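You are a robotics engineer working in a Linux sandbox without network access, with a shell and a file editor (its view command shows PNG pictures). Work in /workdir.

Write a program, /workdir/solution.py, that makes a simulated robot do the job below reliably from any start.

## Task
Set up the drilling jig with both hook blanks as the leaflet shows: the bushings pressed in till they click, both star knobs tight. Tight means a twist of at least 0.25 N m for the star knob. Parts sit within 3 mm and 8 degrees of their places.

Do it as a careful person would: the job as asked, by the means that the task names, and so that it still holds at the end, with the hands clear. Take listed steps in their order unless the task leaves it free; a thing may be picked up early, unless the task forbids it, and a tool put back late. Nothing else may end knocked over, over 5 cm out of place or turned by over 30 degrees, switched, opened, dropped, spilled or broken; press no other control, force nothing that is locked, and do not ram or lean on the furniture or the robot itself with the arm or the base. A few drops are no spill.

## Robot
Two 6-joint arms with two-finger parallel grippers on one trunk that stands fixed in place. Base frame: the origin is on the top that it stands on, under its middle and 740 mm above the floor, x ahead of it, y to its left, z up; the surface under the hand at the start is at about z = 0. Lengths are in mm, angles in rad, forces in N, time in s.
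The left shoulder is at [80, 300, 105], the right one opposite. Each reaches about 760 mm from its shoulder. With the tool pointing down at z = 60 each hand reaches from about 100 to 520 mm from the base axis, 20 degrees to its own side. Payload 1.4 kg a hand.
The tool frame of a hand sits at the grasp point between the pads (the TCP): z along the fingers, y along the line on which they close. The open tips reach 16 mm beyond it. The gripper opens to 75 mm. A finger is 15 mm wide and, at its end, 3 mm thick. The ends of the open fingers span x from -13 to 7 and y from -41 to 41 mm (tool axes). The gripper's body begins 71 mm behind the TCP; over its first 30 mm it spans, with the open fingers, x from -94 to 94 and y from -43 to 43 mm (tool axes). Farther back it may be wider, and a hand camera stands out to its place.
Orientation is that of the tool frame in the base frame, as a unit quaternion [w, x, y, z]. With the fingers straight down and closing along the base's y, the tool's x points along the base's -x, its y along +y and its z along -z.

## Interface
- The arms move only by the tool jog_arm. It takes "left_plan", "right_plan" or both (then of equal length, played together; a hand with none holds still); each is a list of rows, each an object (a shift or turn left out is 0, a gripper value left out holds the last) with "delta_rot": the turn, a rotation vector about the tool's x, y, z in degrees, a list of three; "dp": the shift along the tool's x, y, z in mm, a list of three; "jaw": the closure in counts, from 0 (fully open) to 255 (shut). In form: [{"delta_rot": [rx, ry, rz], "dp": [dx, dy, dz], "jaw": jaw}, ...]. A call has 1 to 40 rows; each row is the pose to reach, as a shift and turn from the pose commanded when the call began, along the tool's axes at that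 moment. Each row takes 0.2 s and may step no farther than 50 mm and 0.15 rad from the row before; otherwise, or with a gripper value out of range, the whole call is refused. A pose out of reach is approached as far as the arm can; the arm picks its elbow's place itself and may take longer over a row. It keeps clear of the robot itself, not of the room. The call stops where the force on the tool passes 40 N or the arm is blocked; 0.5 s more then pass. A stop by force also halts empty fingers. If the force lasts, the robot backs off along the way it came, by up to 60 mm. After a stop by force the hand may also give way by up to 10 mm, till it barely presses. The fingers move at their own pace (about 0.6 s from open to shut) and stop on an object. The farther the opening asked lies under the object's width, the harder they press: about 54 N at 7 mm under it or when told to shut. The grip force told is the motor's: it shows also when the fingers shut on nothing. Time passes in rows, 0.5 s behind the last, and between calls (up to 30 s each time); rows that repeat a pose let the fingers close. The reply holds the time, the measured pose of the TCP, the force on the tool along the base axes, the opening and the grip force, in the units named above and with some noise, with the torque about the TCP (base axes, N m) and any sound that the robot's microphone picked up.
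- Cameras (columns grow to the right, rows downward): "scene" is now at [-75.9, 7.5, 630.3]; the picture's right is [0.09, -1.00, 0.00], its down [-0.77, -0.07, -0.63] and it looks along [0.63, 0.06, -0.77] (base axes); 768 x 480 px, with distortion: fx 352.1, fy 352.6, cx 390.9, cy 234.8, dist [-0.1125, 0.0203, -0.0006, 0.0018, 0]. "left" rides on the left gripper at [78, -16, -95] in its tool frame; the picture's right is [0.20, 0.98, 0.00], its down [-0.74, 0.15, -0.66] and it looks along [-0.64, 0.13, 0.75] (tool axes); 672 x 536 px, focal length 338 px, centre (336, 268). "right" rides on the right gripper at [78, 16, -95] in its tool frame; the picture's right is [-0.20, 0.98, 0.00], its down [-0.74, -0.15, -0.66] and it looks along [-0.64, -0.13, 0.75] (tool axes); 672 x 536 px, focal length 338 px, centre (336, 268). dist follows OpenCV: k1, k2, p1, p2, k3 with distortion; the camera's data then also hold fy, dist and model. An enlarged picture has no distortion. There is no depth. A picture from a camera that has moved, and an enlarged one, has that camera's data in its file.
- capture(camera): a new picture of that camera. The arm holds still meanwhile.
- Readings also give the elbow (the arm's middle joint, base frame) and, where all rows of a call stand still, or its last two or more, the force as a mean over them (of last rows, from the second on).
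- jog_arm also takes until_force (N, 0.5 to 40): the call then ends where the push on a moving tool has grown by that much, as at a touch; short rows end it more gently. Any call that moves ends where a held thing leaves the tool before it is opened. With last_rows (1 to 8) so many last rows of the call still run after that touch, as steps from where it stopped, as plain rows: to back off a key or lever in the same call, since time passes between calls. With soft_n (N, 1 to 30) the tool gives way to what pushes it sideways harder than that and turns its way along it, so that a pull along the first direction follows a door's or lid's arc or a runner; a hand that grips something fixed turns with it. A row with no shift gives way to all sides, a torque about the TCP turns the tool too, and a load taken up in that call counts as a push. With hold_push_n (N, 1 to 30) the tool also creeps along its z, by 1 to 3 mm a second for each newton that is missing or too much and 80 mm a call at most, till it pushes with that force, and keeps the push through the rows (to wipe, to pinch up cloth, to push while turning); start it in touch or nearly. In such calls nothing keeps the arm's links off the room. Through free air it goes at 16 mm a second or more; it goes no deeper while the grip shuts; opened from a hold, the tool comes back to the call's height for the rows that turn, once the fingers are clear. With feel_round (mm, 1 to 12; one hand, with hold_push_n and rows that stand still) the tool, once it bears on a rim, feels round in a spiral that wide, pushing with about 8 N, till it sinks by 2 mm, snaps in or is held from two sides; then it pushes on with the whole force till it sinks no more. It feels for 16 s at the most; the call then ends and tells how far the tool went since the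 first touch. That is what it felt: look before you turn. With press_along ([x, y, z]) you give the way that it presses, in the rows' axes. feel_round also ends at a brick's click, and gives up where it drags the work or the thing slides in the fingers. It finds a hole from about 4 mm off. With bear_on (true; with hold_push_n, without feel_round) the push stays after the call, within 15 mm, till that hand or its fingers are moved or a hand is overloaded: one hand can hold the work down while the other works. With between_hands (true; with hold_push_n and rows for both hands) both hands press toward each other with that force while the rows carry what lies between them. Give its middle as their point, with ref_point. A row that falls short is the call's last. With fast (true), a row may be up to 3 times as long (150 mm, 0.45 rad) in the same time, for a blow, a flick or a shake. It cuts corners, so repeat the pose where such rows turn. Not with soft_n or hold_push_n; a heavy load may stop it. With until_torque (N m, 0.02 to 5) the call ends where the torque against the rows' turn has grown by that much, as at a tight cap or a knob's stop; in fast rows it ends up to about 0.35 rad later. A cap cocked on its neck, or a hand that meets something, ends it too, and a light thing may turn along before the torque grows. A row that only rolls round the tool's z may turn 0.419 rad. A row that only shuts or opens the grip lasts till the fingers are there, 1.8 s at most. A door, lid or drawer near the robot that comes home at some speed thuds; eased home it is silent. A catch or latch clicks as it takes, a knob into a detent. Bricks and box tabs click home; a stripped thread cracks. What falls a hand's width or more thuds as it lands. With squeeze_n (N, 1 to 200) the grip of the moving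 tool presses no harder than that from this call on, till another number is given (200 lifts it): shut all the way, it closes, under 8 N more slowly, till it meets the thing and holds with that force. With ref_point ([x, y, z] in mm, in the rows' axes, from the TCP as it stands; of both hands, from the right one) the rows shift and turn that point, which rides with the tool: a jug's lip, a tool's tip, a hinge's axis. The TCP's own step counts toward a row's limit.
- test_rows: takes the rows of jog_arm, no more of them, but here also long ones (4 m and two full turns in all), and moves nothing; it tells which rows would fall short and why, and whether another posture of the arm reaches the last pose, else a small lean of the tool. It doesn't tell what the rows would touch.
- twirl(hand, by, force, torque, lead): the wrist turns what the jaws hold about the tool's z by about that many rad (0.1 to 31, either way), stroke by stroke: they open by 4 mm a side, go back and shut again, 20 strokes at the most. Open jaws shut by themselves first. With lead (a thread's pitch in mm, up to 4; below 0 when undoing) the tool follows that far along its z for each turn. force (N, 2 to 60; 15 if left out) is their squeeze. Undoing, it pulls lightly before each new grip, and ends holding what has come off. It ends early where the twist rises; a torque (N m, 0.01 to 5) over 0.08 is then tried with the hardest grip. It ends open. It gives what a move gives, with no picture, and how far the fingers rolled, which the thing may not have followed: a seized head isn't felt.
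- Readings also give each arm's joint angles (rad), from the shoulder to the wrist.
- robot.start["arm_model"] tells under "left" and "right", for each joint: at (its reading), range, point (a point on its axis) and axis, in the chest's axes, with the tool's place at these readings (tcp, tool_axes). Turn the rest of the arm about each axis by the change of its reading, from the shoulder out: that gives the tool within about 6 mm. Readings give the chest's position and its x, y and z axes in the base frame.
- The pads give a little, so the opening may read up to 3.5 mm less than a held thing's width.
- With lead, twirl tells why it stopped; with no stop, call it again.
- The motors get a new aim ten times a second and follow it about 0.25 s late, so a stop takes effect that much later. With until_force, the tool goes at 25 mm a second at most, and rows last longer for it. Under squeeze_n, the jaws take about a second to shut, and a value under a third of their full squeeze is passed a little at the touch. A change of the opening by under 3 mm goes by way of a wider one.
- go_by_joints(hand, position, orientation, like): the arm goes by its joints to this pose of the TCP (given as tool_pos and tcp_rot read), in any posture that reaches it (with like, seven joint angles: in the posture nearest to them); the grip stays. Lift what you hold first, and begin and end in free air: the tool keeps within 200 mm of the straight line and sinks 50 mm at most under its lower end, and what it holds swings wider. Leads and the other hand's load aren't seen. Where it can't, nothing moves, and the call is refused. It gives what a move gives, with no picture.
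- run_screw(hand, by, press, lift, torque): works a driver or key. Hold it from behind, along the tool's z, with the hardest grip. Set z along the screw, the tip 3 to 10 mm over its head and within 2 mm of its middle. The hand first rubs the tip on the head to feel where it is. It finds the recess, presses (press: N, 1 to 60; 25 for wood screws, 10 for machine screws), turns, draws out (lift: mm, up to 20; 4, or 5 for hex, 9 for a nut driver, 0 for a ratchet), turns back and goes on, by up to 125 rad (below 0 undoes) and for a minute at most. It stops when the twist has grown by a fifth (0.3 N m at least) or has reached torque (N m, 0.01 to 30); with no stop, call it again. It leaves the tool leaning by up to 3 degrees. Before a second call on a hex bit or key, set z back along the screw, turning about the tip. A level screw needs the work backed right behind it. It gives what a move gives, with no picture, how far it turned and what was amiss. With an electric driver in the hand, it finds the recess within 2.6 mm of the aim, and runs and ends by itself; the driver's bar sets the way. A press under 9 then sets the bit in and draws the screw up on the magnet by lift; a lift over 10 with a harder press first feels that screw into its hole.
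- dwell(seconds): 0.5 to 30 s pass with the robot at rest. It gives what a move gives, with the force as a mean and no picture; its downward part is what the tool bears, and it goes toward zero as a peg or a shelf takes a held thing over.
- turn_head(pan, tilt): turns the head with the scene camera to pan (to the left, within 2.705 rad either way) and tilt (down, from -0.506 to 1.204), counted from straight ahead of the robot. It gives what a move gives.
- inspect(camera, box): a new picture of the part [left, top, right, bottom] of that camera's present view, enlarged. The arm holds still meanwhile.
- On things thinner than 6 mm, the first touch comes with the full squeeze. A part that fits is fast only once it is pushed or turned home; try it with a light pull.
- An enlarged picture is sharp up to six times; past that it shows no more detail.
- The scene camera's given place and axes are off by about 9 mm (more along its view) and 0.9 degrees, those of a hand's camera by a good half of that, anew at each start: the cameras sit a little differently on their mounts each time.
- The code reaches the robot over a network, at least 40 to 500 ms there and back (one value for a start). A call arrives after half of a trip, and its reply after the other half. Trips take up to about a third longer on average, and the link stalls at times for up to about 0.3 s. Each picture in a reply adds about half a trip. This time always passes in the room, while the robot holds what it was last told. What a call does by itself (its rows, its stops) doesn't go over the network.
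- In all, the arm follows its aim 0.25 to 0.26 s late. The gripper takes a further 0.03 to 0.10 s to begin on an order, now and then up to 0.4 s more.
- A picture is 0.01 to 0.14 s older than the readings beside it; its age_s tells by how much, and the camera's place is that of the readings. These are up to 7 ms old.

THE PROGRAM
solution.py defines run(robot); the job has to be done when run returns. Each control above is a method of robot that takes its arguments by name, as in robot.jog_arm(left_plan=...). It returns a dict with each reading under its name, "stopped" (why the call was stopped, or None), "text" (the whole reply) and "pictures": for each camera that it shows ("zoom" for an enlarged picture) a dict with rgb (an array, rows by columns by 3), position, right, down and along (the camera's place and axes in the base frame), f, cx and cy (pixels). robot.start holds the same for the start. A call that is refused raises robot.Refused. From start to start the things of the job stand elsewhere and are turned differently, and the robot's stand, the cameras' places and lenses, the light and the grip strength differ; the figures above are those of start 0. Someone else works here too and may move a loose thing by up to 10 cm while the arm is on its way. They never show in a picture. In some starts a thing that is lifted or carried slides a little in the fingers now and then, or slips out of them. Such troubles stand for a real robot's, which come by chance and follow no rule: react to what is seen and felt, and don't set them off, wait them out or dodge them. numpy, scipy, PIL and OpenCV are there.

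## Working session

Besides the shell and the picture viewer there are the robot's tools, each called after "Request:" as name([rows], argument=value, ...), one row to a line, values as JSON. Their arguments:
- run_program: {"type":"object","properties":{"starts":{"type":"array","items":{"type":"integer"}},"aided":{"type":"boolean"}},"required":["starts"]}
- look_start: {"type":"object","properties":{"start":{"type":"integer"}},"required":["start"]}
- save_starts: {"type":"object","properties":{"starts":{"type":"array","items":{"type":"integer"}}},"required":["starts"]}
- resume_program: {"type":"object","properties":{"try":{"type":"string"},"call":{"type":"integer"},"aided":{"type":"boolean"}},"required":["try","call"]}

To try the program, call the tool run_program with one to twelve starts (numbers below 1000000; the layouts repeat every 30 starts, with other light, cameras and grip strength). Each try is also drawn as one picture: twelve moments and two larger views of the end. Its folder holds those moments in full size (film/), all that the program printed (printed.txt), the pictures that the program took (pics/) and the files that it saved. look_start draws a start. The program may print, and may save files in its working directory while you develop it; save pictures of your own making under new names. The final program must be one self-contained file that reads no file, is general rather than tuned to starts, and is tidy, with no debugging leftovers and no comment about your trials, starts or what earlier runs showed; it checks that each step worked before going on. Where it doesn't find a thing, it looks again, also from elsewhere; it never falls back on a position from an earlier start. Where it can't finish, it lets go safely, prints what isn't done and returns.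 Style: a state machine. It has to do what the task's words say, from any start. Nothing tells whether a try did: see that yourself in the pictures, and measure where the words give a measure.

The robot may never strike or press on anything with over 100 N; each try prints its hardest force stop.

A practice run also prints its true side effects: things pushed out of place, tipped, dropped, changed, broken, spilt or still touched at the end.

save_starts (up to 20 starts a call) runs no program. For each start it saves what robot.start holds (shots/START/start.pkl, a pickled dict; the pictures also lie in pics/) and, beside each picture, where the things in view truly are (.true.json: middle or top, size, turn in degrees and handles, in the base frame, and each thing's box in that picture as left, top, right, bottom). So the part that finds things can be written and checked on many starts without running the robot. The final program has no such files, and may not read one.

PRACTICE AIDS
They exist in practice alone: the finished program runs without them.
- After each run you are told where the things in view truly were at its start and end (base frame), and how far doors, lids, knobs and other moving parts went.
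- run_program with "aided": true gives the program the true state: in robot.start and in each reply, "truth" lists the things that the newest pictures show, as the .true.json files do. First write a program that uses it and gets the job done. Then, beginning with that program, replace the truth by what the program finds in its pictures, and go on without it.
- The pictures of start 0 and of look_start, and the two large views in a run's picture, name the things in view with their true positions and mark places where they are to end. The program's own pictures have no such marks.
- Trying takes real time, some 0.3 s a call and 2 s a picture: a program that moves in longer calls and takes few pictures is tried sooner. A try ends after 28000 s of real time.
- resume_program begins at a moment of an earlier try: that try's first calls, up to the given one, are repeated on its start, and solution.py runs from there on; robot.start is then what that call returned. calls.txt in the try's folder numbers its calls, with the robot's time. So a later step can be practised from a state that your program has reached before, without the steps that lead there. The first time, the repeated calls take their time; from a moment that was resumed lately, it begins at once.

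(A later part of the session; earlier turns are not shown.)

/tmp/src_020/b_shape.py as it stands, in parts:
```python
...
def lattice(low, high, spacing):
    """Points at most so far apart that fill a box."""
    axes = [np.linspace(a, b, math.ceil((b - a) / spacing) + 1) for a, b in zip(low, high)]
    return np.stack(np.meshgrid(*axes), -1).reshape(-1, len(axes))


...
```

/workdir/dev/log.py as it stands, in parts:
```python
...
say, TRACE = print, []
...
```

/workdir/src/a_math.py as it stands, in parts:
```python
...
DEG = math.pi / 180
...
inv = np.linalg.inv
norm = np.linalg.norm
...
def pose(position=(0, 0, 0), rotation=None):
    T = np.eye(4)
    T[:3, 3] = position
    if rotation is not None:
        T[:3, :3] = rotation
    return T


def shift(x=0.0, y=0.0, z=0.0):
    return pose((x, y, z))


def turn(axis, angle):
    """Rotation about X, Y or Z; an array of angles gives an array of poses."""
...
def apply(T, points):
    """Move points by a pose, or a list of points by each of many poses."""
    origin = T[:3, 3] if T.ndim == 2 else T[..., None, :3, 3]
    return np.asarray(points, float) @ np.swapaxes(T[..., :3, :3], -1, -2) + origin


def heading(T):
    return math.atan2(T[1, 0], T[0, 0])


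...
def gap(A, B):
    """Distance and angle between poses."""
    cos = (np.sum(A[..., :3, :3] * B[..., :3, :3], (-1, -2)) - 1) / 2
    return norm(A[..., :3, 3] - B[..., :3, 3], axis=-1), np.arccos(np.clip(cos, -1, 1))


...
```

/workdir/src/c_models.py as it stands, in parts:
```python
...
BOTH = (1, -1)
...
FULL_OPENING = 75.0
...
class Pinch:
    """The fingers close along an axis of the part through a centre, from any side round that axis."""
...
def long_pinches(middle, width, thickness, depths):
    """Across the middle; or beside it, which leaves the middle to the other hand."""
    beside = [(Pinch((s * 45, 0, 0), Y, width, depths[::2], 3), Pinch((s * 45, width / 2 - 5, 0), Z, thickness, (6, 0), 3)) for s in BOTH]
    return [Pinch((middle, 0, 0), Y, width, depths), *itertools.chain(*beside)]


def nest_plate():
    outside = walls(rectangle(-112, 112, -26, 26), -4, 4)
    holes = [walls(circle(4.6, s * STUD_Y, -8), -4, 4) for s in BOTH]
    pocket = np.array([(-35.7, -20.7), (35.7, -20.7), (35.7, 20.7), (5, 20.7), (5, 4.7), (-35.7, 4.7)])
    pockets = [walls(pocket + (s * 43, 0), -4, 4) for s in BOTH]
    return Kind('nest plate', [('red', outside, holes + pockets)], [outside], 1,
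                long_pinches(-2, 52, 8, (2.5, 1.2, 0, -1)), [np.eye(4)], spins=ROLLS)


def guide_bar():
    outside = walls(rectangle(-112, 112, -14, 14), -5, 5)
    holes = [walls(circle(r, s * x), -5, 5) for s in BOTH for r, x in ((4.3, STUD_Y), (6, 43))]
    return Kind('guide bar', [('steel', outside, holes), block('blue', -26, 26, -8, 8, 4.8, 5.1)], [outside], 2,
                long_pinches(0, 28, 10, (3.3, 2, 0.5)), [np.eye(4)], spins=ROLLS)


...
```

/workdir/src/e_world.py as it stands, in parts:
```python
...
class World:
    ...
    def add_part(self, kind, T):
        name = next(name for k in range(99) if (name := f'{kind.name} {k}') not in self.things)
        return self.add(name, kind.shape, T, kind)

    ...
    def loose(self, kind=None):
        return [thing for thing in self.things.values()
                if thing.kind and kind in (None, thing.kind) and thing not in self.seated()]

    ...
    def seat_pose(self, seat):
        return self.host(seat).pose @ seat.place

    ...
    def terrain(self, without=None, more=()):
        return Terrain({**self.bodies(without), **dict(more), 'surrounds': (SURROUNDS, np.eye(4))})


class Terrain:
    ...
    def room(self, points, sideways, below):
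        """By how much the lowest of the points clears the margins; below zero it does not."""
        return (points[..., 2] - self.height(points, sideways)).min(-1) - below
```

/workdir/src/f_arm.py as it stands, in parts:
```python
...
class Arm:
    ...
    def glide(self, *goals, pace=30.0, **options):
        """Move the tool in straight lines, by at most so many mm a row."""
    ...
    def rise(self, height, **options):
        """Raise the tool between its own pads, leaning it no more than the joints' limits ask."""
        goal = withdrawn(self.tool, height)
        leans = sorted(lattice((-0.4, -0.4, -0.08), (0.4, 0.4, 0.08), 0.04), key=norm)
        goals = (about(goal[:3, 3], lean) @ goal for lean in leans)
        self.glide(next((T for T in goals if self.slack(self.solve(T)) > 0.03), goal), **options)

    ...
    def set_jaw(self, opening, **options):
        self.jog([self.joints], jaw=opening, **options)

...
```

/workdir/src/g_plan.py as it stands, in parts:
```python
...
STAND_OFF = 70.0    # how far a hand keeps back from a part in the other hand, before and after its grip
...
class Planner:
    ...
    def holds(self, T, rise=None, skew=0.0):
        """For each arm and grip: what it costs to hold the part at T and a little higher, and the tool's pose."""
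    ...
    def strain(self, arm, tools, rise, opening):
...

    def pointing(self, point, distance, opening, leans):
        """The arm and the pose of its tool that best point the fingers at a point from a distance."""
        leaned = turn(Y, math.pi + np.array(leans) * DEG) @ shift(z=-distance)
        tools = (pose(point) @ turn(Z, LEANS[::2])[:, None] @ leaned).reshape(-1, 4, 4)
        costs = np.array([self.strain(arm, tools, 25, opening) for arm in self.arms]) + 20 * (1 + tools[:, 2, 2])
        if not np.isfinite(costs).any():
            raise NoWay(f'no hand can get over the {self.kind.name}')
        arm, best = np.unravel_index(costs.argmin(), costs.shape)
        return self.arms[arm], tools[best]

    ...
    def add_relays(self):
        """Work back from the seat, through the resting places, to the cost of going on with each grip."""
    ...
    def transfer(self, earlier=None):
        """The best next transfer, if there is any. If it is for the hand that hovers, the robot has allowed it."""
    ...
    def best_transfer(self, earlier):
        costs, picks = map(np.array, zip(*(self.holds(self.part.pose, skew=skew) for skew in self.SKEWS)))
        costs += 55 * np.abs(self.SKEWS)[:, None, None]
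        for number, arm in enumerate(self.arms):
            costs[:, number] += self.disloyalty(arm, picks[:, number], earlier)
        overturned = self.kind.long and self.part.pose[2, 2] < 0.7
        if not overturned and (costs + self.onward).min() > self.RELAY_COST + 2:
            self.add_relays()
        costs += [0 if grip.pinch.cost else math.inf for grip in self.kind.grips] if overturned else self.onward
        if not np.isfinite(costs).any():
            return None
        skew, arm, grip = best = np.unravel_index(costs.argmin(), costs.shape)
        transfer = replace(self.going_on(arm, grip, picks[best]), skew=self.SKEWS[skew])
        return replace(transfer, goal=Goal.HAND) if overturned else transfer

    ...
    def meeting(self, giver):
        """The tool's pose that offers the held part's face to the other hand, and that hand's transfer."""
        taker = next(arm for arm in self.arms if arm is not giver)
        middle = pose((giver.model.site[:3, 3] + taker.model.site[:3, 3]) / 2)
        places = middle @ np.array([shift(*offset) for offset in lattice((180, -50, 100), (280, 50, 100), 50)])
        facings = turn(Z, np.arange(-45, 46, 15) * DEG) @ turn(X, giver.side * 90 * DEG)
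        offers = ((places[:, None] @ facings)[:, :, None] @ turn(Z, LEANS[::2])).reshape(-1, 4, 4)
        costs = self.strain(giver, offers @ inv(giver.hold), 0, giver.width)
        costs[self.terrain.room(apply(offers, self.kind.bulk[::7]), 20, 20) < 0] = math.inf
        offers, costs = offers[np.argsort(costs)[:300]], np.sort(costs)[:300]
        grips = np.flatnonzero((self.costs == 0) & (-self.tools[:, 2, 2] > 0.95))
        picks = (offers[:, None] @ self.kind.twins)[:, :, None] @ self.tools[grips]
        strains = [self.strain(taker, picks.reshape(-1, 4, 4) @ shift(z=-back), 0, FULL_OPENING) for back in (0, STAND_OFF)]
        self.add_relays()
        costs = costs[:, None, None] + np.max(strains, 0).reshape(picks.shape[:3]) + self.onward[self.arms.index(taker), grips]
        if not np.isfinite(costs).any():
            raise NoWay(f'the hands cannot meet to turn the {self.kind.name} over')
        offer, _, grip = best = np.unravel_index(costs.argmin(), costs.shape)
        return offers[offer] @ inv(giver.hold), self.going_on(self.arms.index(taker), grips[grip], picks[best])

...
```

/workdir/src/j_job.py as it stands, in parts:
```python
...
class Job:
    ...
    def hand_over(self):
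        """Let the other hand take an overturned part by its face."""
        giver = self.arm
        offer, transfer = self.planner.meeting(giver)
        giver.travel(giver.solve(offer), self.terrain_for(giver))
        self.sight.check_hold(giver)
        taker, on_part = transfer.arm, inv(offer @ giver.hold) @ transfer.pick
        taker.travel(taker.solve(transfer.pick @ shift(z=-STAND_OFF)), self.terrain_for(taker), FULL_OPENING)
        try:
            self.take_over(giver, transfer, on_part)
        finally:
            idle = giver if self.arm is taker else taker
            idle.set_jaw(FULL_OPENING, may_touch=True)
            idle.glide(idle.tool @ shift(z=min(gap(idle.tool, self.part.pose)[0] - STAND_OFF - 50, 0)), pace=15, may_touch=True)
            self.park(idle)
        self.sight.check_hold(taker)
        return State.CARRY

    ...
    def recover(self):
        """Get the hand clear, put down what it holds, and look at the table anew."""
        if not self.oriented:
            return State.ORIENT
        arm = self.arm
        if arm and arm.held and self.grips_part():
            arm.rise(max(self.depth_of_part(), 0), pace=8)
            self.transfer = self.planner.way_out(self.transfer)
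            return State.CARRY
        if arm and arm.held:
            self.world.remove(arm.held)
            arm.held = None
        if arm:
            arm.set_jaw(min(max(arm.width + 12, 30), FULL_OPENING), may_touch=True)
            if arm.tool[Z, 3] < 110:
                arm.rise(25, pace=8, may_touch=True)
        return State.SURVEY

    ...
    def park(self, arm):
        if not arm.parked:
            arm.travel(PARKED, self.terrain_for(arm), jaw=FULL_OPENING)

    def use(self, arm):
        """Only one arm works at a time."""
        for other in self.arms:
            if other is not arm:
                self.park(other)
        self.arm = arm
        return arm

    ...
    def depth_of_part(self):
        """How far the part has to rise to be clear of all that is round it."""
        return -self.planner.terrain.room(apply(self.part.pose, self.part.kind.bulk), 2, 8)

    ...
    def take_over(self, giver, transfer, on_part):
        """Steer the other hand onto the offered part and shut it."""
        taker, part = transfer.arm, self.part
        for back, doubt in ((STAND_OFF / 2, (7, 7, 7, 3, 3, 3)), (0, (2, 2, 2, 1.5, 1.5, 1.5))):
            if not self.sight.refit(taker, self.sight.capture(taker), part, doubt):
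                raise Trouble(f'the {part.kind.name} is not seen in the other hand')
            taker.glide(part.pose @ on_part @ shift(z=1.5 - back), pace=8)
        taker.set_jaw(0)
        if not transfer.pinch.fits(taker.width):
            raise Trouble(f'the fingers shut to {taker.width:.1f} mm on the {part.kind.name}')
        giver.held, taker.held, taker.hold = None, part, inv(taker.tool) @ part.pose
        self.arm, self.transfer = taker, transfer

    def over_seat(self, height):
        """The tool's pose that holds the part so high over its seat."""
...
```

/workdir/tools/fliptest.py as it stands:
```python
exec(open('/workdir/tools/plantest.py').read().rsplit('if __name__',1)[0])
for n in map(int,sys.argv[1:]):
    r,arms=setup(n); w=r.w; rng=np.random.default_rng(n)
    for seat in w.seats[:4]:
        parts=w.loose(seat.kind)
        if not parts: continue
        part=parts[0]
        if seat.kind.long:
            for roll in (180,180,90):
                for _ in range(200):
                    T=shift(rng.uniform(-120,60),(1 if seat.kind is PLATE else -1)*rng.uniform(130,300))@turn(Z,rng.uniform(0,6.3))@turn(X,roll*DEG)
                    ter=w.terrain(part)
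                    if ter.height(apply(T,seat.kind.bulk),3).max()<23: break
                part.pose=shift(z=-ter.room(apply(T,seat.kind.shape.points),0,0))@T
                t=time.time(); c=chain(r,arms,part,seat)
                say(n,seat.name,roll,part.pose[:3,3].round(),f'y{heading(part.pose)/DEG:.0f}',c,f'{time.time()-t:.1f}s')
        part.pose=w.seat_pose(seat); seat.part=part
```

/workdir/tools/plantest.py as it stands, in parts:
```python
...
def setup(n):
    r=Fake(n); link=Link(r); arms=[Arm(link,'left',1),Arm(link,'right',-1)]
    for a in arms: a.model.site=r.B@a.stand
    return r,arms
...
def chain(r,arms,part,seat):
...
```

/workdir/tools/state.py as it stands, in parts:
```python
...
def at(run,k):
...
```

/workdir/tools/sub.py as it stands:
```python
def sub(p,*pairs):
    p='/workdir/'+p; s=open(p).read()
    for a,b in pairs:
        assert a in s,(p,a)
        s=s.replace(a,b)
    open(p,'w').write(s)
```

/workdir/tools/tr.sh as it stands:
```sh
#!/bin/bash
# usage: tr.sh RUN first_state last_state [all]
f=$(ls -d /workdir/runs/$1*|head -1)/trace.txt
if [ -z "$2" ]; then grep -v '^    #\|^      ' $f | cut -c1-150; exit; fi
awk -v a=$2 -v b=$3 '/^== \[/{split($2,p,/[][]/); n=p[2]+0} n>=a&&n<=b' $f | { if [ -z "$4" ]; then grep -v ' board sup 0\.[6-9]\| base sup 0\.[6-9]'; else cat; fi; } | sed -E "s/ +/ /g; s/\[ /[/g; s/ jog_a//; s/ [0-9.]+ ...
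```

View /workdir/runs/026_start42/film.png

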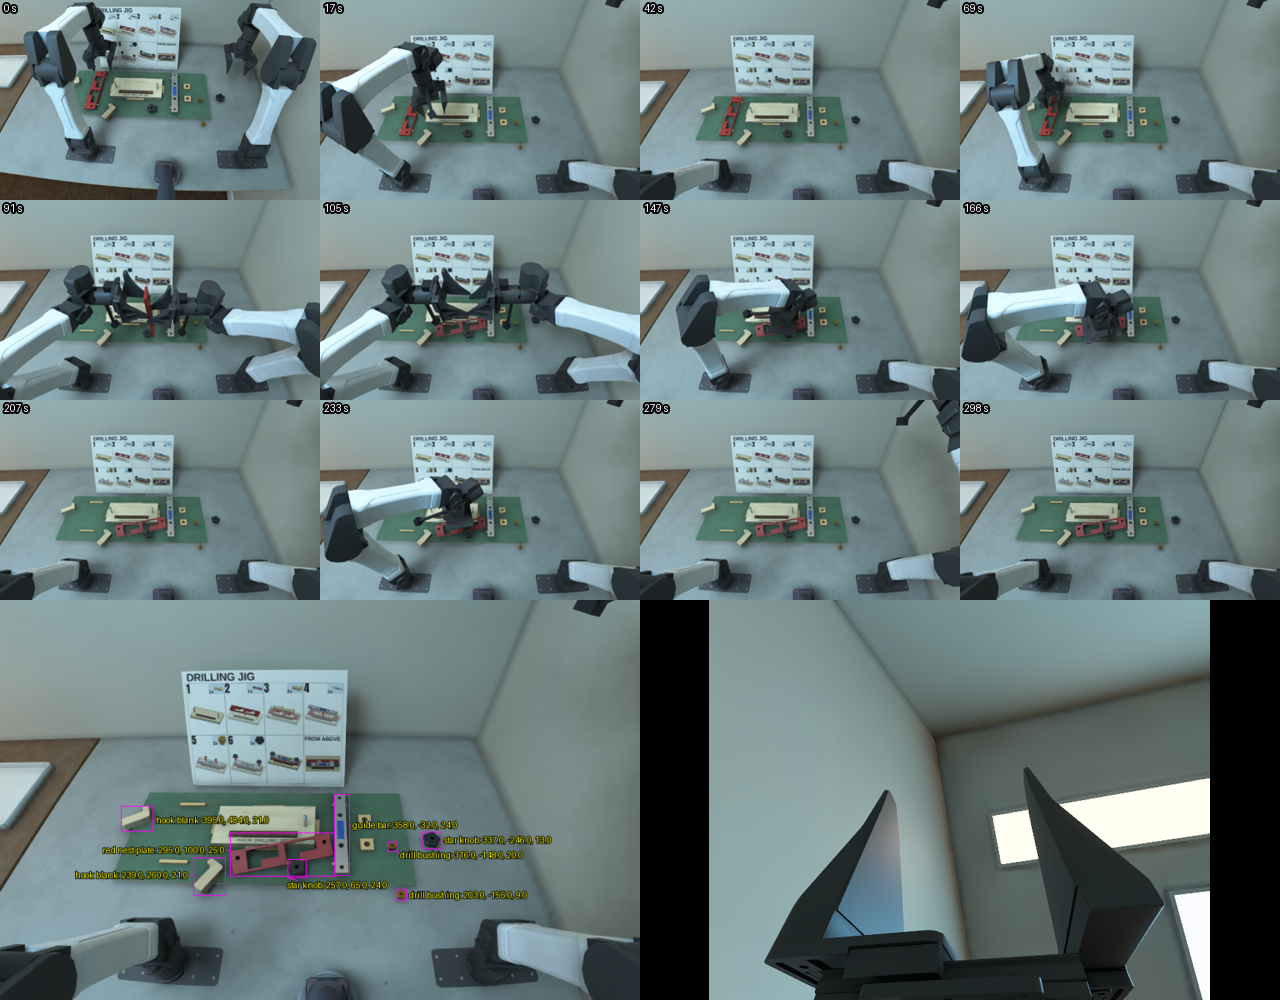

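```bash
cd /workdir; for r in 38 41 47; do echo "--- $r"; grep -v '^    #\|^      \|misfit' runs/026_start$r/trace.txt | sed -E 's/^== \[([0-9]+)\] call [0-9]+ t[0-9]+ /\1 /' | cut -c1-70 | grep -v CHOOSE | awk '{printf "%s; ", $0}' | sed 's/nest plate/P/g; s/guide bar/G/g; s/ lean / l/g; s/ skew 0//g; s/ pinch//g; s/left/L/g; s/right/R/g' | cut -c1-2600; echo; done
```

```text
--- 38
0 ORIENT  ; 1 SURVEY  ;  MAKE BELIEVE P; 3 APPROACH P L l0 (45, 0, 0) 1 HAND; 4 GRASP P L l0 (45, 0, 0) 1 HAND; 5 HAND_OVER P ; hand_over: the R arm cannot reach there; 6 RECOVER P ; 7 CARRY P ; 8 SET_DOWN P ; 10 APPROACH P L l-0 (-45, 0, 0) 1 HAND; 11 GRASP P L l0 (-45, 0, 0) 1 HAND; 12 HAND_OVER P ; 13 CARRY P ; 14 SET_DOWN P ;  TRULY FLIPPED [-199.43   51.27    7.65]; 15 SURVEY P ; 17 APPROACH P R l0 (45, 0, 0) 1 HAND; 18 GRASP P R l0 (45, 0, 0) 1 HAND; 19 HAND_OVER P ; 20 CARRY P ; 21 SET_DOWN P ; 23 APPROACH P L l8 (-2, 0, 0) 1 SEAT; 24 GRASP P L l8 (-2, 0, 0) 1 SEAT; 25 CARRY P ; 26 INSERT P ; 27 CHECK P ; 29 APPROACH L blank L l-15 (-6, -8, 4.5) 1 SEAT; 30 GRASP L blank L l-15 (-6, -8, 4.5) 1 SEAT; 31 CARRY L blank ; 32 INSERT L blank ; 33 CHECK L blank ; 35 APPROACH R blank L l8 (-6, -8, 4.5) 1 SEAT; 36 GRASP R blank L l8 (-6, -8, 4.5) 1 SEAT; 37 CARRY R blank ; 38 INSERT R blank ; 39 CHECK R blank ;  MAKE BELIEVE G; 41 APPROACH G R l1 (45, 0, 0) 1 HAND; 42 GRASP G R l0 (45, 0, 0) 1 HAND; 43 HAND_OVER G ; hand_over: the R arm cannot reach there; 44 RECOVER G ; 45 CARRY G ; 46 SET_DOWN G ;  TRULY FLIPPED [ -1.46 199.21  25.53]; 47 SURVEY G ; 49 APPROACH G L l0 (-45, 0, 0) 1 HAND; 50 GRASP G L l0 (-45, 0, 0) 1 HAND; 51 HAND_OVER G ; 52 CARRY G ; 53 INSERT G ; 54 CHECK G ; 56 APPROACH L bushing R l-15 (0, 0, 4.8) 1 SEA; 57 GRASP L bushing R l-15 (0, 0, 4.8) 1 SEAT; 58 CARRY L bushing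 ; 59 INSERT L bushing ; 60 CHECK L bushing ; 62 PRESS L bushing ; 63 CHECK L bushing ; 65 APPROACH R bushing R l-8 (0, 0, 4.8) 1 SEA; 66 GRASP R bushing R l-7 (0, 0, 4.8) 1 SEAT; 67 CARRY R bushing ; 68 INSERT R bushing ; 69 CHECK R bushing ; 71 APPROACH L knob L l8 (0, 0, 5) 1 SEAT; 72 GRASP L knob L l8 (0, 0, 5) 1 SEAT; 73 CARRY L knob ; 74 INSERT L knob ; 75 CHECK L knob ; 77 RUN_DOWN L knob ;  knob L knob 32.33 False counted 71.41 seen [ 8.67 95.66 73.04]; 79 APPROACH R knob R l8 (0, 0, 5) 1 SEAT; 80 GRASP R knob R l8 (0, 0, 5) 1 SEAT; 81 CARRY R knob ; 82 INSERT R knob ; 83 CHECK R knob ; 85 RUN_DOWN R knob ;  knob R knob 32.2 False counted 71.33 seen [  7.9  -99.54  70.54]; 87 TIGHTEN  ;  knob R knob 4.78 True counted 69.59 seen [  7.57 -99.51  70.49]; 89 TIGHTEN  ;  knob L knob 4.32 True counted 72.2 seen [ 9.83 96.71 71.15]; 91 TIGHTEN  ;  knob R knob 0.07 True counted 70.47 seen [  6.94 -99.22  70.15]; 93 TIGHTEN  ; 94 FINISH  ; The jig is set up.; L errors [-16.09  -3.82   2.55] [-0.15 -0.49  0.91  0.27 -0.01 -3.8; R errors [-7.44  0.44 -4.78] [-0.81 -0.7  -0.62 -0.01 -1.04 -0.51 ; 

--- 41
0 ORIENT  ; 1 SURVEY  ;  MAKE BELIEVE P; 3 APPROACH P L l0 (45, 0, 0) 1 HAND; 4 GRASP P L l0 (45, 0, 0) 1 HAND; 5 HAND_OVER P ; 6 CARRY P ; 7 SET_DOWN P ;  TRULY FLIPPED [ -4.94 198.6   24.43]; 8 SURVEY P ; 10 APPROACH P L l0 (-45, 0, 0) 1 HAND; 11 GRASP P L l0 (-45, 0, 0) 1 HAND; 12 HAND_OVER P ; 13 CARRY P ; 14 SET_DOWN P ; 16 APPROACH P L l15 (-2, 0, 0) 1 SEAT; 17 GRASP P L l15 (-2, 0, 0) 1 SEAT; 18 CARRY P ; 19 INSERT P ; 20 CHECK P ; 22 APPROACH L blank L l8 (-6, -8, 4.5) 1 SEAT; 23 GRASP L blank L l8 (-6, -8, 4.5) 1 SEAT; 24 CARRY L blank ; 25 INSERT L blank ; 26 CHECK L blank ; 28 APPROACH R blank R l0 (-6, -8, 4.5) 1 SEAT; 29 GRASP R blank R l-0 (-6, -8, 4.5) 1 SEAT;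 30 CARRY R blank ; 31 INSERT R blank ; 32 CHECK R blank ;  MAKE BELIEVE G; 34 APPROACH G R l0 (45, 0, 0) 1 HAND; 35 GRASP G R l0 (45, 0, 0) 1 HAND; 36 HAND_OVER G ; 37 CARRY G ; 38 SET_DOWN G ;  TRULY FLIPPED [ -2.08 200.08  24.4 ]; 39 SURVEY G ; 41 APPROACH G L l0 (-45, 0, 0) 1 HAND; 42 GRASP G L l0 (-45, 0, 0) 1 HAND; 43 HAND_OVER G ; hand_over: the L arm cannot reach there; 44 RECOVER G ; 45 CARRY G ; 46 SET_DOWN G ; 48 APPROACH G R l1 (0, 0, 0) 1 SEAT; 49 GRASP G R l0 (0, 0, 0) 1 SEAT; 50 CARRY G ; 51 INSERT G ; 52 CHECK G ; 54 APPROACH L bushing R l0 (0, 0, 4.8) 1 SEAT; 55 GRASP L bushing R l-0 (0, 0, 4.8) 1 SEAT; 56 CARRY L bushing ; 57 INSERT L bushing ; 58 CHECK L bushing ; 60 APPROACH R bushing R l-0 (0, 0, 4.8) 1 SEA; 61 GRASP R bushing R l-0 (0, 0, 4.8) 1 SEAT; 62 CARRY R bushing ; 63 INSERT R bushing ; 64 CHECK R bushing ; 66 APPROACH L knob R l8 (0, 0, 5) 1 SEAT; 67 GRASP L knob R l8 (0, 0, 5) 1 SEAT; 68 CARRY L knob ; 69 INSERT L knob ; 70 CHECK L knob ; 72 RUN_DOWN L knob ;  knob L knob 32.2 False counted 71.43 seen [ 8.77 98.27 72.01]; 74 APPROACH R knob R l-0 (0, 0, 5) 1 SEAT; 75 GRASP R knob R l-0 (0, 0, 5) 1 SEAT; 76 CARRY R knob ; 77 INSERT R knob ; 78 CHECK R knob ; 80 RUN_DOWN R knob ;  knob R knob 32.33 False counted 71.35 seen [  8.91 -98.59  71.59]; 82 TIGHTEN  ;  knob R knob 5.43 True counted 70.51 seen [  8.93 -99.36  70.43]; 84 TIGHTEN  ;  knob L knob 4.45 True counted 71.13 seen [ 9.83 97.15 71.16]; 86 TIGHTEN  ;  knob R knob 0.0 True counted 70.43 seen [  7.87 -99.26  70.65]; 88 TIGHTEN  ; 89 FINISH  ; The jig is set up.; L errors [ 2.8  -2.29 -0.51] [ 0.2  -1.3  -0.26  0.51  0.62  0.5   ; R errors [-9.06 -4.31 -1.03] [-0.06 -0.91 -0.15  0.13  0.11 -1.92 ; 

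--- 47
0 ORIENT  ; 1 SURVEY  ;  MAKE BELIEVE P; 3 APPROACH P L l0 (45, 0, 0) 1 HAND; 4 GRASP P L l0 (45, 0, 0) 1 HAND; 5 HAND_OVER P ; 6 CARRY P ; 7 SET_DOWN P ;  TRULY FLIPPED [-101.05   -0.98   18.53]; 8 SURVEY P ; 10 APPROACH P R l0 (45, 0, 0) 1 HAND; 11 GRASP P R l0 (45, 0, 0) 1 HAND; 12 HAND_OVER P ; 13 CARRY P ; 14 SET_DOWN P ; 16 APPROACH P L l7 (-2, 0, 0) 1 SEAT; 17 GRASP P L l8 (-2, 0, 0) 1 SEAT; 18 CARRY P ; 19 INSERT P ; 20 CHECK P ; 22 APPROACH L blank L l0 (-6, -8, 4.5) 1 SEAT; 23 GRASP L blank L l-0 (-6, -8, 4.5) 1 SEAT; 24 APPROACH L blank L l-0 (-6, -8, 4.5) 1 SEAT; 25 APPROACH L blank L l15 (-6, -8, 4.5) 1 SEAT; 26 GRASP L blank L l22 (-6, -8, 4.5) 1 SEAT; 27 CARRY L blank ; 28 INSERT L blank ; 29 CHECK L blank ; 31 APPROACH R blank L l-0 (-6, -8, 4.5) 1 GROU; 32 GRASP R blank L l0 (-6, -8, 4.5) 1 GROUND; 33 CARRY R blank ; 34 SET_DOWN R blank ; 36 APPROACH R blank L l7 (-6, -8, 4.5) 1 SEAT; 37 GRASP R blank L l8 (-6, -8, 4.5) 1 SEAT; 38 CARRY R blank ; 39 INSERT R blank ; 40 CHECK R blank ;  MAKE BELIEVE G; 42 APPROACH G R l1 (45, 0, 0) 1 HAND; 43 APPROACH G R l0 (-45, 0, 0) 1 HAND; 44 GRASP G R l0 (-45, 0, 0) 1 HAND; 45 HAND_OVER G ; hand_over: the R arm cannot reach there; 46 RECOVER G ; 47 CARRY G ; carry: the L arm was stopped: it fell short; 48 RECOVER G ; 49 CARRY G ; 50 SET_DOWN G ;  TRULY FLIPPED [-56.79 280.81  25.93]; 51 SURVEY G ; 53 APPROACH G L l0 (-45, 0, 0) 1 HAND; 54 GRASP G L l0 (-45, 0, 0) 1 HAND; 55 HAND_OVER G ; 56 CARRY G ; 57 INSERT G ; 58 CHECK G ; 60 APPROACH L bushing L l8 (0, 0, 4.8) 1 SEAT; 61 GRASP L bushing L l8 (0, 0, 4.8) 1 SEAT; 62 CARRY L bushing ; 63 INSERT L bushing ; 64 CHECK L bushing ; 66 APPROACH R bushing R l-23 (0, 0, 4.8) 1 SE; 67 GRASP R bushing R l-23 (0, 0, 4.8) 1 SEAT; 68 CARRY R bushing ; 69 INSERT R bushing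 ; 70 CHECK R bushing ; 72 PRESS R bushing ; 73 CHECK R bushing ; 75 APPROACH L knob R l30 (0, 0, 5) 1 SEAT; 76 GRASP L knob R l30 (0, 0, 5) 1 SEAT; 77 CARRY L knob ; 78 INSERT L knob ; 79 CHECK L knob ; 81 RUN_DOWN L knob ;  knob L knob 32.33 False counted 71.36 seen [10.18 98.42 73.12]; 83 APPROACH R knob R l8 (0, 0, 5) 1 SEAT; 84 GRASP R knob R l8 (0, 0, 5) 1 SEAT; 85 CARRY R knob ; 86 INSERT R knob ; 87 CHECK R knob ; 89 RUN_DOWN R knob ;  knob R knob 32.2 False counted 71.39 seen [  9.48 -97.87  71.58]; 91 TIGHTEN  ;  knob R knob 4.84 True counted 70.62 seen [  9.54 -97.17  70.67]; 93 TIGHTEN  ;  knob L knob 4.97 True counted 72.13 seen [12.01 99.22 70.81]; 95 TIGHTEN  ;  knob R knob 0.0 True counted 70.67 seen [  9.79 -97.09  71.32]; 97 TIGHTEN  ; 98 FINISH  ; The jig is set up.; L errors
```

```bash
cd /workdir; export OMP_NUM_THREADS=1; python - <<'E'
exec(open('tools/sub.py').read())
sub('src/g_plan.py',
("""        costs = self.strain(giver, offers @ inv(giver.hold), 0, giver.width)
""","""        costs = self.strain_with_stand_off(giver, offers @ inv(giver.hold))
"""),
("""        strains = [self.strain(taker, picks.reshape(-1, 4, 4) @ shift(z=-back), 0, FULL_OPENING) for back in (0, STAND_OFF)]
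        self.add_relays()
        costs = costs[:, None, None] + np.max(strains, 0).reshape(picks.shape[:3]) + self.onward[self.arms.index(taker), grips]
""","""        self.add_relays()
        costs = costs[:, None, None] + self.strain_with_stand_off(taker, picks) + self.onward[self.arms.index(taker), grips]
"""),
("""    def pointing(self,""","""    def strain_with_stand_off(self, arm, tools):
        strains = [self.strain(arm, tools.reshape(-1, 4, 4) @ shift(z=-back), 0, FULL_OPENING) for back in (0, STAND_OFF)]
        return np.max(strains, 0).reshape(tools.shape[:-2])

    def pointing(self,"""))
sub('src/j_job.py',("""            idle = giver if self.arm is taker else taker
            idle.set_jaw(FULL_OPENING, may_touch=True)
            idle.glide(idle.tool @ shift(z=min(gap(idle.tool, self.part.pose)[0] - STAND_OFF - 50, 0)), pace=15, may_touch=True)
            self.park(idle)
""","""            self.draw_back(giver if self.arm is taker else taker)
"""),
("""        self.arm, self.transfer = taker, transfer

""","""        self.arm, self.transfer = taker, replace(transfer, pick=transfer.put)

    def draw_back(self, arm):
        \"\"\"Open a hand and take it away from the part that the other hand holds.\"\"\"
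        arm.set_jaw(FULL_OPENING, may_touch=True)
        ahead = apply(inv(arm.tool), self.part.pose[:3, 3])[Z]
        arm.glide(arm.tool @ shift(z=min(ahead - STAND_OFF, 0)), pace=15, may_touch=True)
        self.park(arm)

"""))
E
cat > tools/falltest.py <<'E'
# python tools/falltest.py KIND_INDEX count layouts...: how often a fallen part can be picked up
exec(open('/workdir/tools/plantest.py').read().rsplit('if __name__',1)[0])
def fall(ter,kind,T):
    P=kind.shape.points[::4]; P=np.vstack([P,kind.bulk]) if kind.long else P; best=None; c=np.zeros(2)
    for span in (40,10,2.5):
        g=lattice(c-span,c+span,span/4); R=turn(X,g[:,0]*DEG)@turn(Y,g[:,1]*DEG*(.6 if kind.long else 1))
        Ts=pose(T[:3,3])@pose((0,0,0),T[:3,:3])@R; z=-ter.room(apply(Ts,P),-2,0); k=(z+1e-4*norm(g,axis=1)).argmin(); c=g[k]
    return shift(z=z[k])@Ts[k]
if __name__=='__main__':
  idx,count=int(sys.argv[1]),int(sys.argv[2]); tally=Counter()
  for n in map(int,sys.argv[3:]):
    r,arms=setup(n); w=r.w; rng=np.random.default_rng(n)
    for seat in w.seats[:idx]:
        p=(w.loose(seat.kind) or [w.add_part(seat.kind,np.eye(4))])[0]; p.pose=w.seat_pose(seat); seat.part=p
    seat=w.seats[idx]; part=(w.loose(seat.kind) or [w.add_part(seat.kind,np.eye(4))])[0]; ter=w.terrain(part); home=part.pose[:3,3].copy(); goal=w.seat_pose(seat)[:3,3]
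    for k in range(count):
        a=rng.random(); xy=home*a+goal*(1-a)+rng.normal(size=3)*25
        rolls=[0,0,180] if seat.kind.long else [0,90,180] if seat.kind.round else [0,0,90,180,270]
        part.pose=fall(ter,seat.kind,shift(*xy[:2],100)@turn(Z,rng.uniform(0,6.3))@turn(X,rng.choice(rolls)*DEG))
        c=chain(r,arms,part,seat); ok='NONE' not in c and 'NOMEET' not in c; tally[ok]+=1
        if not ok: say(n,part.pose[:3,3].round(),f'y{heading(part.pose)/DEG:.0f} up',part.pose[2,:3].round(2),c)
  say(tally)
E
(python tools/falltest.py 0 15 0 1 2 3 4 5 | cut -c1-200 > /tmp/f0.txt &  python tools/falltest.py 3 15 0 1 2 3 4 5 | cut -c1-200 > /tmp/f3.txt; wait); cat /tmp/f0.txt /tmp/f3.txt
```

```text
0 [ 15. 157.  20.] y0 up [-0.01 -0.16 -0.99] ['NONE']
3 [ 4. 74. 55.] y144 up [ 0.05 -0.68  0.73] ['NONE']
4 [20. 21. 53.] y83 up [ 0.03 -0.67 -0.74] ['NONE']
Counter({True: 87, False: 3})
1 [ -14. -101.   55.] y156 up [ 0.12 -0.74 -0.66] ['r w10 s-15 lean 48>90', 'NOMEET']
2 [   6. -145.   20.] y-176 up [ 0.   -0.29 -0.96] ['NONE']
3 [-15. -12.  49.] y96 up [-0.05 -0.74  0.67] ['r w28 s30 lean 53>30', 'NOMEET']
Counter({True: 87, False: 3})
```

```bash
cd /workdir; export OMP_NUM_THREADS=1; cat tools/state.py; cat > /tmp/t42.py <<'E'
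exec(open('/workdir/tools/state.py').read().split("if __name__")[0])
job=at('026_start42',16)
P=Planner(job.world,job.arms,job.part,job.seat); say(job.part.pose)
t=P.best_transfer(None); say(t and (t.arm.name,t.pinch,t.skew,t.goal))
E
python /tmp/t42.py; python - <<'E'
exec(open('tools/sub.py').read())
sub('src/c_models.py',
("""    beside = [(Pinch((s * 45, 0, 0), Y, width, depths[::2], 3), Pinch((s * 45, width / 2 - 5, 0), Z, thickness, (6, 0), 3)) for s in BOTH]
    return [Pinch((middle, 0, 0), Y, width, depths), *itertools.chain(*beside)]
""","""    across = [Pinch((x, 0, 0), Y, width, depths[::2], abs(x) / 15) for x in (45, -45, 85, -85)]
    flat = [Pinch((x, width / 2 - 5, 0), Z, thickness, (6, 0), 3) for x in (45, -45)]
    return [Pinch((middle, 0, 0), Y, width, depths), *across, *flat]
"""))
E
python /tmp/t42.py; (python tools/falltest.py 0 15 0 3 4  | cut -c1-200 > /tmp/f0.txt &  python tools/falltest.py 3 15  1 2 3  | cut -c1-200 > /tmp/f3.txt; wait); cat /tmp/f0.txt /tmp/f3.txt
```

```text
# exec it; job=at('016_start0',33) -> the Job as it stood at that state (no robot)
import glob,sys,json,os
exec(''.join(open(f).read() for f in sorted(glob.glob('/workdir/src/*.py'))+['/workdir/dev/log.py']))
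class NoRobot:
    Refused=RuntimeError
    start={}
    def test_rows(s,**kw): return {'text':'every row is in reach','stopped':None}
def at(run,k):
    L=pickle.load(open(glob.glob(f'/workdir/runs/{run}*')[0]+'/log.pkl','rb'))
    n,name,frozen,readings=L['states'][k]
    fresh=Job(NoRobot()); link=fresh.link; link.readings=dict(readings); job=thaw(frozen,{},link)
    for a,b in [(job,fresh),(job.sight,fresh.sight),(job.world,fresh.world),*zip(job.arms,fresh.arms),*zip(job.world.seats,fresh.world.seats)]:
        for k,v in b.__dict__.items(): a.__dict__.setdefault(k,v)
    NOW['job']=job
    return job
[[ -0.23   0.9    0.37 -63.1 ]
 [  0.97   0.21   0.08 -48.57]
 [ -0.     0.38  -0.93  23.83]
 [  0.     0.     0.     1.  ]]
None
[[ -0.23   0.9    0.37 -63.1 ]
 [  0.97   0.21   0.08 -48.57]
 [ -0.     0.38  -0.93  23.83]
 [  0.     0.     0.     1.  ]]
None
3 [ 4. 74. 55.] y144 up [ 0.05 -0.68  0.73] ['NONE']
4 [20. 21. 53.] y83 up [ 0.03 -0.67 -0.74] ['NONE']
Counter({True: 43, False: 2})
1 [ -14. -101.   55.] y156 up [ 0.12 -0.74 -0.66] ['r w10 s-15 lean 48>90', 'NOMEET']
3 [-15. -12.  49.] y96 up [-0.05 -0.74  0.67] ['r w28 s30 lean 53>30', 'NOMEET']
Counter({True: 43, False: 2})
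```

```bash
cd /workdir; tools/tr.sh 026_start47 44 48 | cut -c1-200; tools/tr.sh 026_start47 54 57 | cut -c1-200
```

```text
== [44] call 194 t448 GRASP guide bar right lean 0 skew 0 pinch (-45, 0, 0) 1 HAND
 #195 t451.8 r n2 tool [43.69 -179.8 53.55] F [2.5, 1.2, 0.9] Tz -0.02 w 41.0 0.0 
 fit630 197 guide bar 0 sup 1.00 n253 [1.42 0.28 -0.27] [-0.31 -0.16 0.11]
 #197 t453.9 r n1 tool [48.61 -179.01 53.7 ] F [-3.6, -0.9, -0.1] Tz -0.01 w 41.0 0.0 
 #198 t455.6 r n3 {until_force: 14} tool [44.74 -181.02 34.57] F [3.7, 1.1, 0.8] Tz -0.02 w 41.0 0.1 
 #199 t456.8 r n1 tool [48.13 -179.28 38.01] F [-1.0, 0.4, 0.3] Tz -0.02 w 41.0 0.0 
 #200 t458.2 r n1 tool [47.42 -179.39 37.39] F [-1.6, -0.4, 0.7] Tz 0.01 w 27.5 59.4 
 #201 t459.7 r n2 tool [49.53 -178.93 51.21] F [3.0, 0.8, -1.9] Tz 0.01 w 27.5 60.2 
 fit631 203 guide bar 0 sup 1.00 n198 [0.49 0.22 0.59] [1.26 -0.02 -0.3 ]
== [45] call 202 t460 HAND_OVER guide bar 
 #203 t467.7 r n25 tool [-109.34 -114.08 225.98] F [-1.3, 1.0, -2.9] Tz -0.04 w 27.5 60.4 
 fit632 205 guide bar 0 sup 1.00 n202 [0.16 0.18 -0.31] [-1.28 0.09 0.06]
 #205 t472.9 l n16 tool [-54.62 -14.7 202.36] F [-0.7, -0.1, 0.6] Tz 0.03 w 74.9 0.1 
 fit633 207 guide bar 0 sup 0.98 n168 [2.46 0.13 -1. ] [-0.64 0.09 0.85]
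 #207 t476.0 l n6 tool [-65.73 -57.33 192.35] F [-2.9, 2.1, -0.2] Tz -0.01 w 74.9 0.1 
 fit634 209 guide bar 0 sup 0.99 n181 [-0.63 -0.2 -0.83] [-0.52 0.08 0.72]
 #209 t478.9 l n5 tool [-69.16 -88.68 199.63] F [-1.0, 2.0, -0.1] Tz -0.01 w 74.9 0.1 
 #210 t480.6 l n1 tool [-68.46 -89.28 198.72] F [0.3, 0.5, -0.3] Tz -0.07 w 27.4 59.8 
 #211 t482.2 r n1 tool [-109.29 -113.43 229.76] F [-1.5, -1.3, -1.5] Tz -0.03 w 74.6 0.1 
hand_over: the right arm cannot reach there
== [46] call 211 t482 RECOVER guide bar 
 #212 t483.4 l n1 tool [-68.53 -89.1 196.53] F [0.5, -1.6, -0.4] Tz -0.01 w 27.4 60.1 
== [47] call 212 t483 CARRY guide bar 
 #213 t488.2 l n19 tool [-90.4 -7.89 95.71] F [0.3, -1.4, 5.0] Tz -0.05 w 27.7 59.9 left hand out of reach, approached as far as the arm can: row 18 (row 18: the arm would meet the other arm; short by
carry: the left arm was stopped: it fell short
== [48] call 213 t488 RECOVER guide bar 
 #214 t489.5 l n1 tool [-91.1 -6.6 95.37] F [0.5, -1.1, 6.1] Tz -0.06 w 27.5 60.0 
== [54] call 229 t532 GRASP guide bar left lean 0 skew 0 pinch (-45, 0, 0) 1 HAND
 #230 t536.7 l n2 tool [-34.37 241.74 46.52] F [0.2, -0.6, 1.9] Tz -0.04 w 41.0 0.0 
 fit800 232 guide bar 0 sup 0.97 n174 [-0.47 0.52 0.84] [0.19 -0.02 -0.24]
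 #232 t539.1 l n3 {until_force: 14} tool [-34.95 240.35 29.19] F [0.5, 0.3, 1.5] Tz -0.04 w 41.0 0.0 
 #233 t540.6 l n1 tool [-35.14 240.96 28.32] F [-2.1, 1.9, 0.3] Tz -0.04 w 27.7 59.6 
 #234 t542.0 l n2 tool [-33.49 238.82 42.55] F [0.7, 0.5, -2.5] Tz 0.0 w 27.7 59.6 
 fit801 236 guide bar 0 sup 1.00 n130 [-0. -0.61 0.07] [-1.3 0.18 0.38]
== [55] call 235 t542 HAND_OVER guide bar 
 #236 t550.1 l n27 tool [-78.05 26.01 216.13] F [1.5, -0.5, -3.1] Tz 0.05 w 27.7 59.7 
 fit802 238 guide bar 0 sup 0.99 n130 [-0.78 0.22 1.28] [0.1 -0.33 0.07]
 fit803 238 guide bar 0 sup 0.98 n130 [-0.04 0.01 0.06] [-0.07 -0.01 0. ]
 #238 t555.9 r n20 tool [-120.8 -73.5 201.77] F [-1.2, -0.5, 1.4] Tz -0.02 w 74.6 0.1 
 fit804 240 guide bar 0 sup 0.99 n224 [-3.8 -0.03 0.38] [-1.68 -0.16 0.42]
 #240 t558.6 r n4 tool [-120.23 -44.21 202.47] F [-0.7, -1.1, -0.9] Tz 0.04 w 74.6 0.1 
 fit805 242 guide bar 0 sup 1.00 n240 [0.5 0.78 -0.37] [-0.23 -0.08 -0.19]
 #242 t561.5 r n5 tool [-119.66 -7.32 204.4 ] F [-2.6, -1.7, -0.3] Tz 0.02 w 74.6 0.1 
 #243 t563.1 r n1 tool [-118.76 -6.72 204.2 ] F [0.9, -0.5, 0.5] Tz -0.02 w 27.4 60.7 
 #244 t564.5 l n1 tool [-78.56 26.52 217.58] F [-2.0, 0.4, 0.7] Tz 0.01 w 75.0 0.0 
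 #245 t566.6 l n5 tool [-94.88 95.96 216.48] F [-1.4, -0.8, 1.1] Tz 0.05 w 75.0 0.0 
 #246 t571.5 l n19 tool [-73.03 247.11 708.74] F [-0.3, 0.1, -2.9] Tz -0.02 w 75.0 0.0 
 fit806 248 guide bar 0 sup 0.97 n201 [-0.92 -0.6 1.82] [2.47 -0.61 -1.11]
 fit807 248 guide bar 0 sup 0.96 n200 [-0.02 -0. 0.01] [0.02 0.01 0. ]
== [56] call 247 t572 CARRY guide bar 
 #248 t577.7 r n21 tool [10.77 -5.6 102.3 ] F [-4.5, -5.1, -0.4] Tz 0.01 w 27.4 59.5 
 #249 t579.1 r n2 tool [8.69 -6.49 90.53] F [2.0, 2.0, -1.5] Tz -0.03 w 27.4 59.8 
== [57] call 249 t579 INSERT guide bar 
 #250 t583.9 r n19 tool [8.5 -6.31 89.12] F [3.4, 3.5, -0.7] Tz -0.02 w 27.4 59.8 
 fit809 252 base sup 1.00 n174 [-0.01 0.13 0. ] [-0. -0. -0.09]
 fit810 253 guide bar 0 sup 0.98 n202 [0.47 0.2 -0.64] [-0.92 0.14 0.27]
 fit811 253 guide bar 0 sup 0.97 n201 [0.07 0.04 -0.13] [-0.32 0.05 0.1 ]
 #253 t587.0 r n1 tool [10.58 -6.19 90.66] F [4.3, 3.5, 0.6] Tz -0.03 w 27.4 59.7 
 #254 t591.8 r n19 tool [10.27 -4.68 91.25] F [-1.9, -1.4, -0.1] Tz 0.02 w 27.4 59.4 
 fit814 257 guide bar 0 sup 0.99 n201 [-0.19 -0.08 0.34] [0.41 -0.12 -0.13]
 #257 t598.3 r n19 {hp1.5} tool [10.42 -5.43 75.29] F [1.3, 2.2, -0.4] Tz 0.02 w 27.4 59.7 
 fit816 259 guide bar 0 sup 0.97 n200 [0.02 -0.03 -0.06] [0.13 -0.02 -0.01]
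 misfit [1. 12.5]
 #259 t602.8 r n13 {hp4} tool [11.05 -4.73 63.18] F [0.2, 1.2, 3.6] Tz -0.05 w 27.4 60.2 
 misfit [1.7 0.1]
 fit818 261 guide bar 0 sup 0.95 n198 [-0. -0.02 0.05] [-0.16 -0.01 0.05]
 misfit [1.2 1. ]
 #261 t605.0 r n1 tool [10.57 -5.16 61.68] F [0.5, 0.3, 1.2] Tz -0.02 w 41.4 0.1 
 #262 t606.5 r n2 tool [12.48 -4.56 79.41] F [-3.9, -4.4, -1.2] Tz -0.04 w 41.4 0.2 
 #263 t607.7 r n1 tool [11.67 -4.93 99.21] F [-4.2, -3.9, -2.2] Tz -0.02 w 41.4 0.1 
```

```bash
cd /workdir; export OMP_NUM_THREADS=1; python - <<'E'
exec(open('tools/sub.py').read())
sub('src/j_job.py',("""            arm.rise(max(self.depth_of_part(), 0), pace=8)
""","""            self.use(arm).rise(max(self.depth_of_part(), 0), pace=8)
"""))
E
python tools/fliptest.py 0 7 12 13 | cut -c1-170; python tools/build.py dev/log.py
```

```text
0 nest plate 180 [ -5. 176.  23.] y15 ['l w52 s0 lean 0>180 MEET [340.  50. 205.] x[-0.8 -0.2  0.5] z[ 0.3 -1.   0. ] at [-200. -165.] t0', 'l w52 s0 lean 8>8'] 0.5s
0 nest plate 180 [-117.  268.   23.] y-31 ['l w52 s0 lean 15>165 MEET [340.  50. 205.] x[-0.8 -0.2  0.5] z[ 0.3 -1.   0. ] at [-200. -165.] t0', 'l w52 s0 lean 8>8'] 0.6s
0 nest plate 90 [-11. 254.  45.] y-164 ['l w8 s0 lean 0>90', 'NOMEET'] 0.4s
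0 guide bar 180 [  48. -269.   27.] y1 ['r w28 s0 lean 0>180 MEET [240.   0. 205.] x[-0.5 -0.   0.9] z[0. 1. 0.] SEAT lean 0'] 0.7s
0 guide bar 180 [ -88. -277.   27.] y-165 ['r w28 s0 lean 0>180 MEET [240.   0. 205.] x[ 0.5  0.  -0.9] z[0. 1. 0.] SEAT lean 0'] 0.7s
0 guide bar 90 [ -66. -202.   33.] y10 ['r w10 s0 lean 0>90 MEET [340.   0. 205.] x[-0.7  0.  -0.7] z[-0.  1.  0.] SEAT lean 8'] 0.8s
7 nest plate 180 [ -7. 283.  15.] y-80 ['l w52 s0 lean 0>180 MEET [340.  50. 205.] x[-0.8 -0.2  0.5] z[ 0.3 -1.   0. ] at [  0. 200.] t0', 'r w52 s0 lean 8>8'] 0.6s
7 nest plate 180 [-119.  270.   23.] y-72 ['l w52 s0 lean 0>180 MEET [340.  50. 205.] x[-0.8 -0.2  0.5] z[ 0.3 -1.   0. ] at [  0. 200.] t0', 'r w52 s0 lean 8>8'] 0.6s
7 nest plate 90 [-74. 206.  45.] y-178 ['l w8 s0 lean 0>90', 'NOMEET'] 0.5s
7 guide bar 180 [ -91. -234.   27.] y16 ['r w28 s0 lean 0>180 MEET [340. -50. 205.] x[-0.8  0.2  0.5] z[0.3 1.  0. ] SEAT lean 15'] 0.8s
7 guide bar 180 [ -31. -172.   24.] y4 ['r w28 s0 lean 0>180 MEET [340. -50. 205.] x[-0.8  0.2  0.5] z[0.3 1.  0. ] SEAT lean 15'] 0.7s
7 guide bar 90 [ -85. -248.   25.] y72 ['r w10 s0 lean 0>90 MEET [340.   0. 205.] x[-0.7  0.  -0.7] z[-0.  1.  0.] at [ -0. 200.] t0', 'r w28 s0 lean 15>15'] 0.9s
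12 nest plate 180 [-75. 291.  23.] y68 ['l w52 s0 lean 0>180 MEET [240.   0. 205.] x[-0.5  0.   0.9] z[-0. -1.  0.] at [-200.  -55.] t0', 'l w52 s0 lean 0>0'] 0.6s
12 nest plate 180 [-38. 210.  23.] y-25 ['l w52 s0 lean 0>180 MEET [240.   0. 205.] x[-0.5  0.   0.9] z[ 0. -1.  0.] at [-200.  -55.] t0', 'l w52 s0 lean 0>0'] 0.6s
12 nest plate 90 [-108.  289.   37.] y-126 ['l w8 s0 lean 0>90', 'NOMEET'] 0.5s
12 guide bar 180 [  23. -242.   27.] y-79 ['r w28 s0 lean 0>180 MEET [240.   0. 205.] x[ 0.5  0.  -0.9] z[0. 1. 0.] SEAT lean 0'] 0.9s
12 guide bar 180 [-116. -291.   27.] y49 ['r w28 s0 lean 0>180 MEET [240.   0. 205.] x[-0.5 -0.   0.9] z[0. 1. 0.] SEAT lean 0'] 0.9s
12 guide bar 90 [ -12. -201.   36.] y117 ['r w10 s0 lean 0>90 MEET [290.   0. 205.] x[-0.5  0.  -0.9] z[0. 1. 0.] SEAT lean 15'] 0.9s
13 nest plate 180 [ 36. 275.  23.] y-67 ['l w52 s0 lean 0>180 MEET [340.   0. 205.] x[1.  0.3 0. ] z[ 0.3 -1.   0. ] at [ -0. 200.] t0', 'l w52 s0 lean 8>8'] 0.5s
13 nest plate 180 [-46. 218.  23.] y42 ['l w52 s0 lean 0>180 MEET [340.   0. 205.] x[ 1.   0.3 -0. ] z[ 0.3 -1.   0. ] at [ -0. 200.] t0', 'l w52 s0 lean 8>8'] 0.6s
13 nest plate 90 [-80. 224.  45.] y-99 ['l w8 s0 lean 8>90 MEET [340. -50. 205.] x[0. 0. 1.] z[-0.7 -0.7  0. ] at [  0. 200.] t0', 'l w52 s0 lean 7>8 at [-50. 275.] t0', 
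13 guide bar 180 [ -21. -223.   27.] y19 ['r w28 s0 lean 0>180 MEET [340.   0. 205.] x[-1.  -0.   0.3] z[0. 1. 0.] SEAT lean 8'] 0.6s
13 guide bar 180 [  13. -185.   27.] y27 ['r w28 s0 lean 0>180 MEET [340.   0. 205.] x[-1.  -0.   0.3] z[0. 1. 0.] SEAT lean 8'] 0.6s
13 guide bar 90 [  12. -211.   36.] y45 ['r w10 s0 lean 0>90 MEET [340.   0. 205.] x[-0.7  0.  -0.7] z[0. 1. 0.] SEAT lean 8'] 0.6s
2267 lines
```

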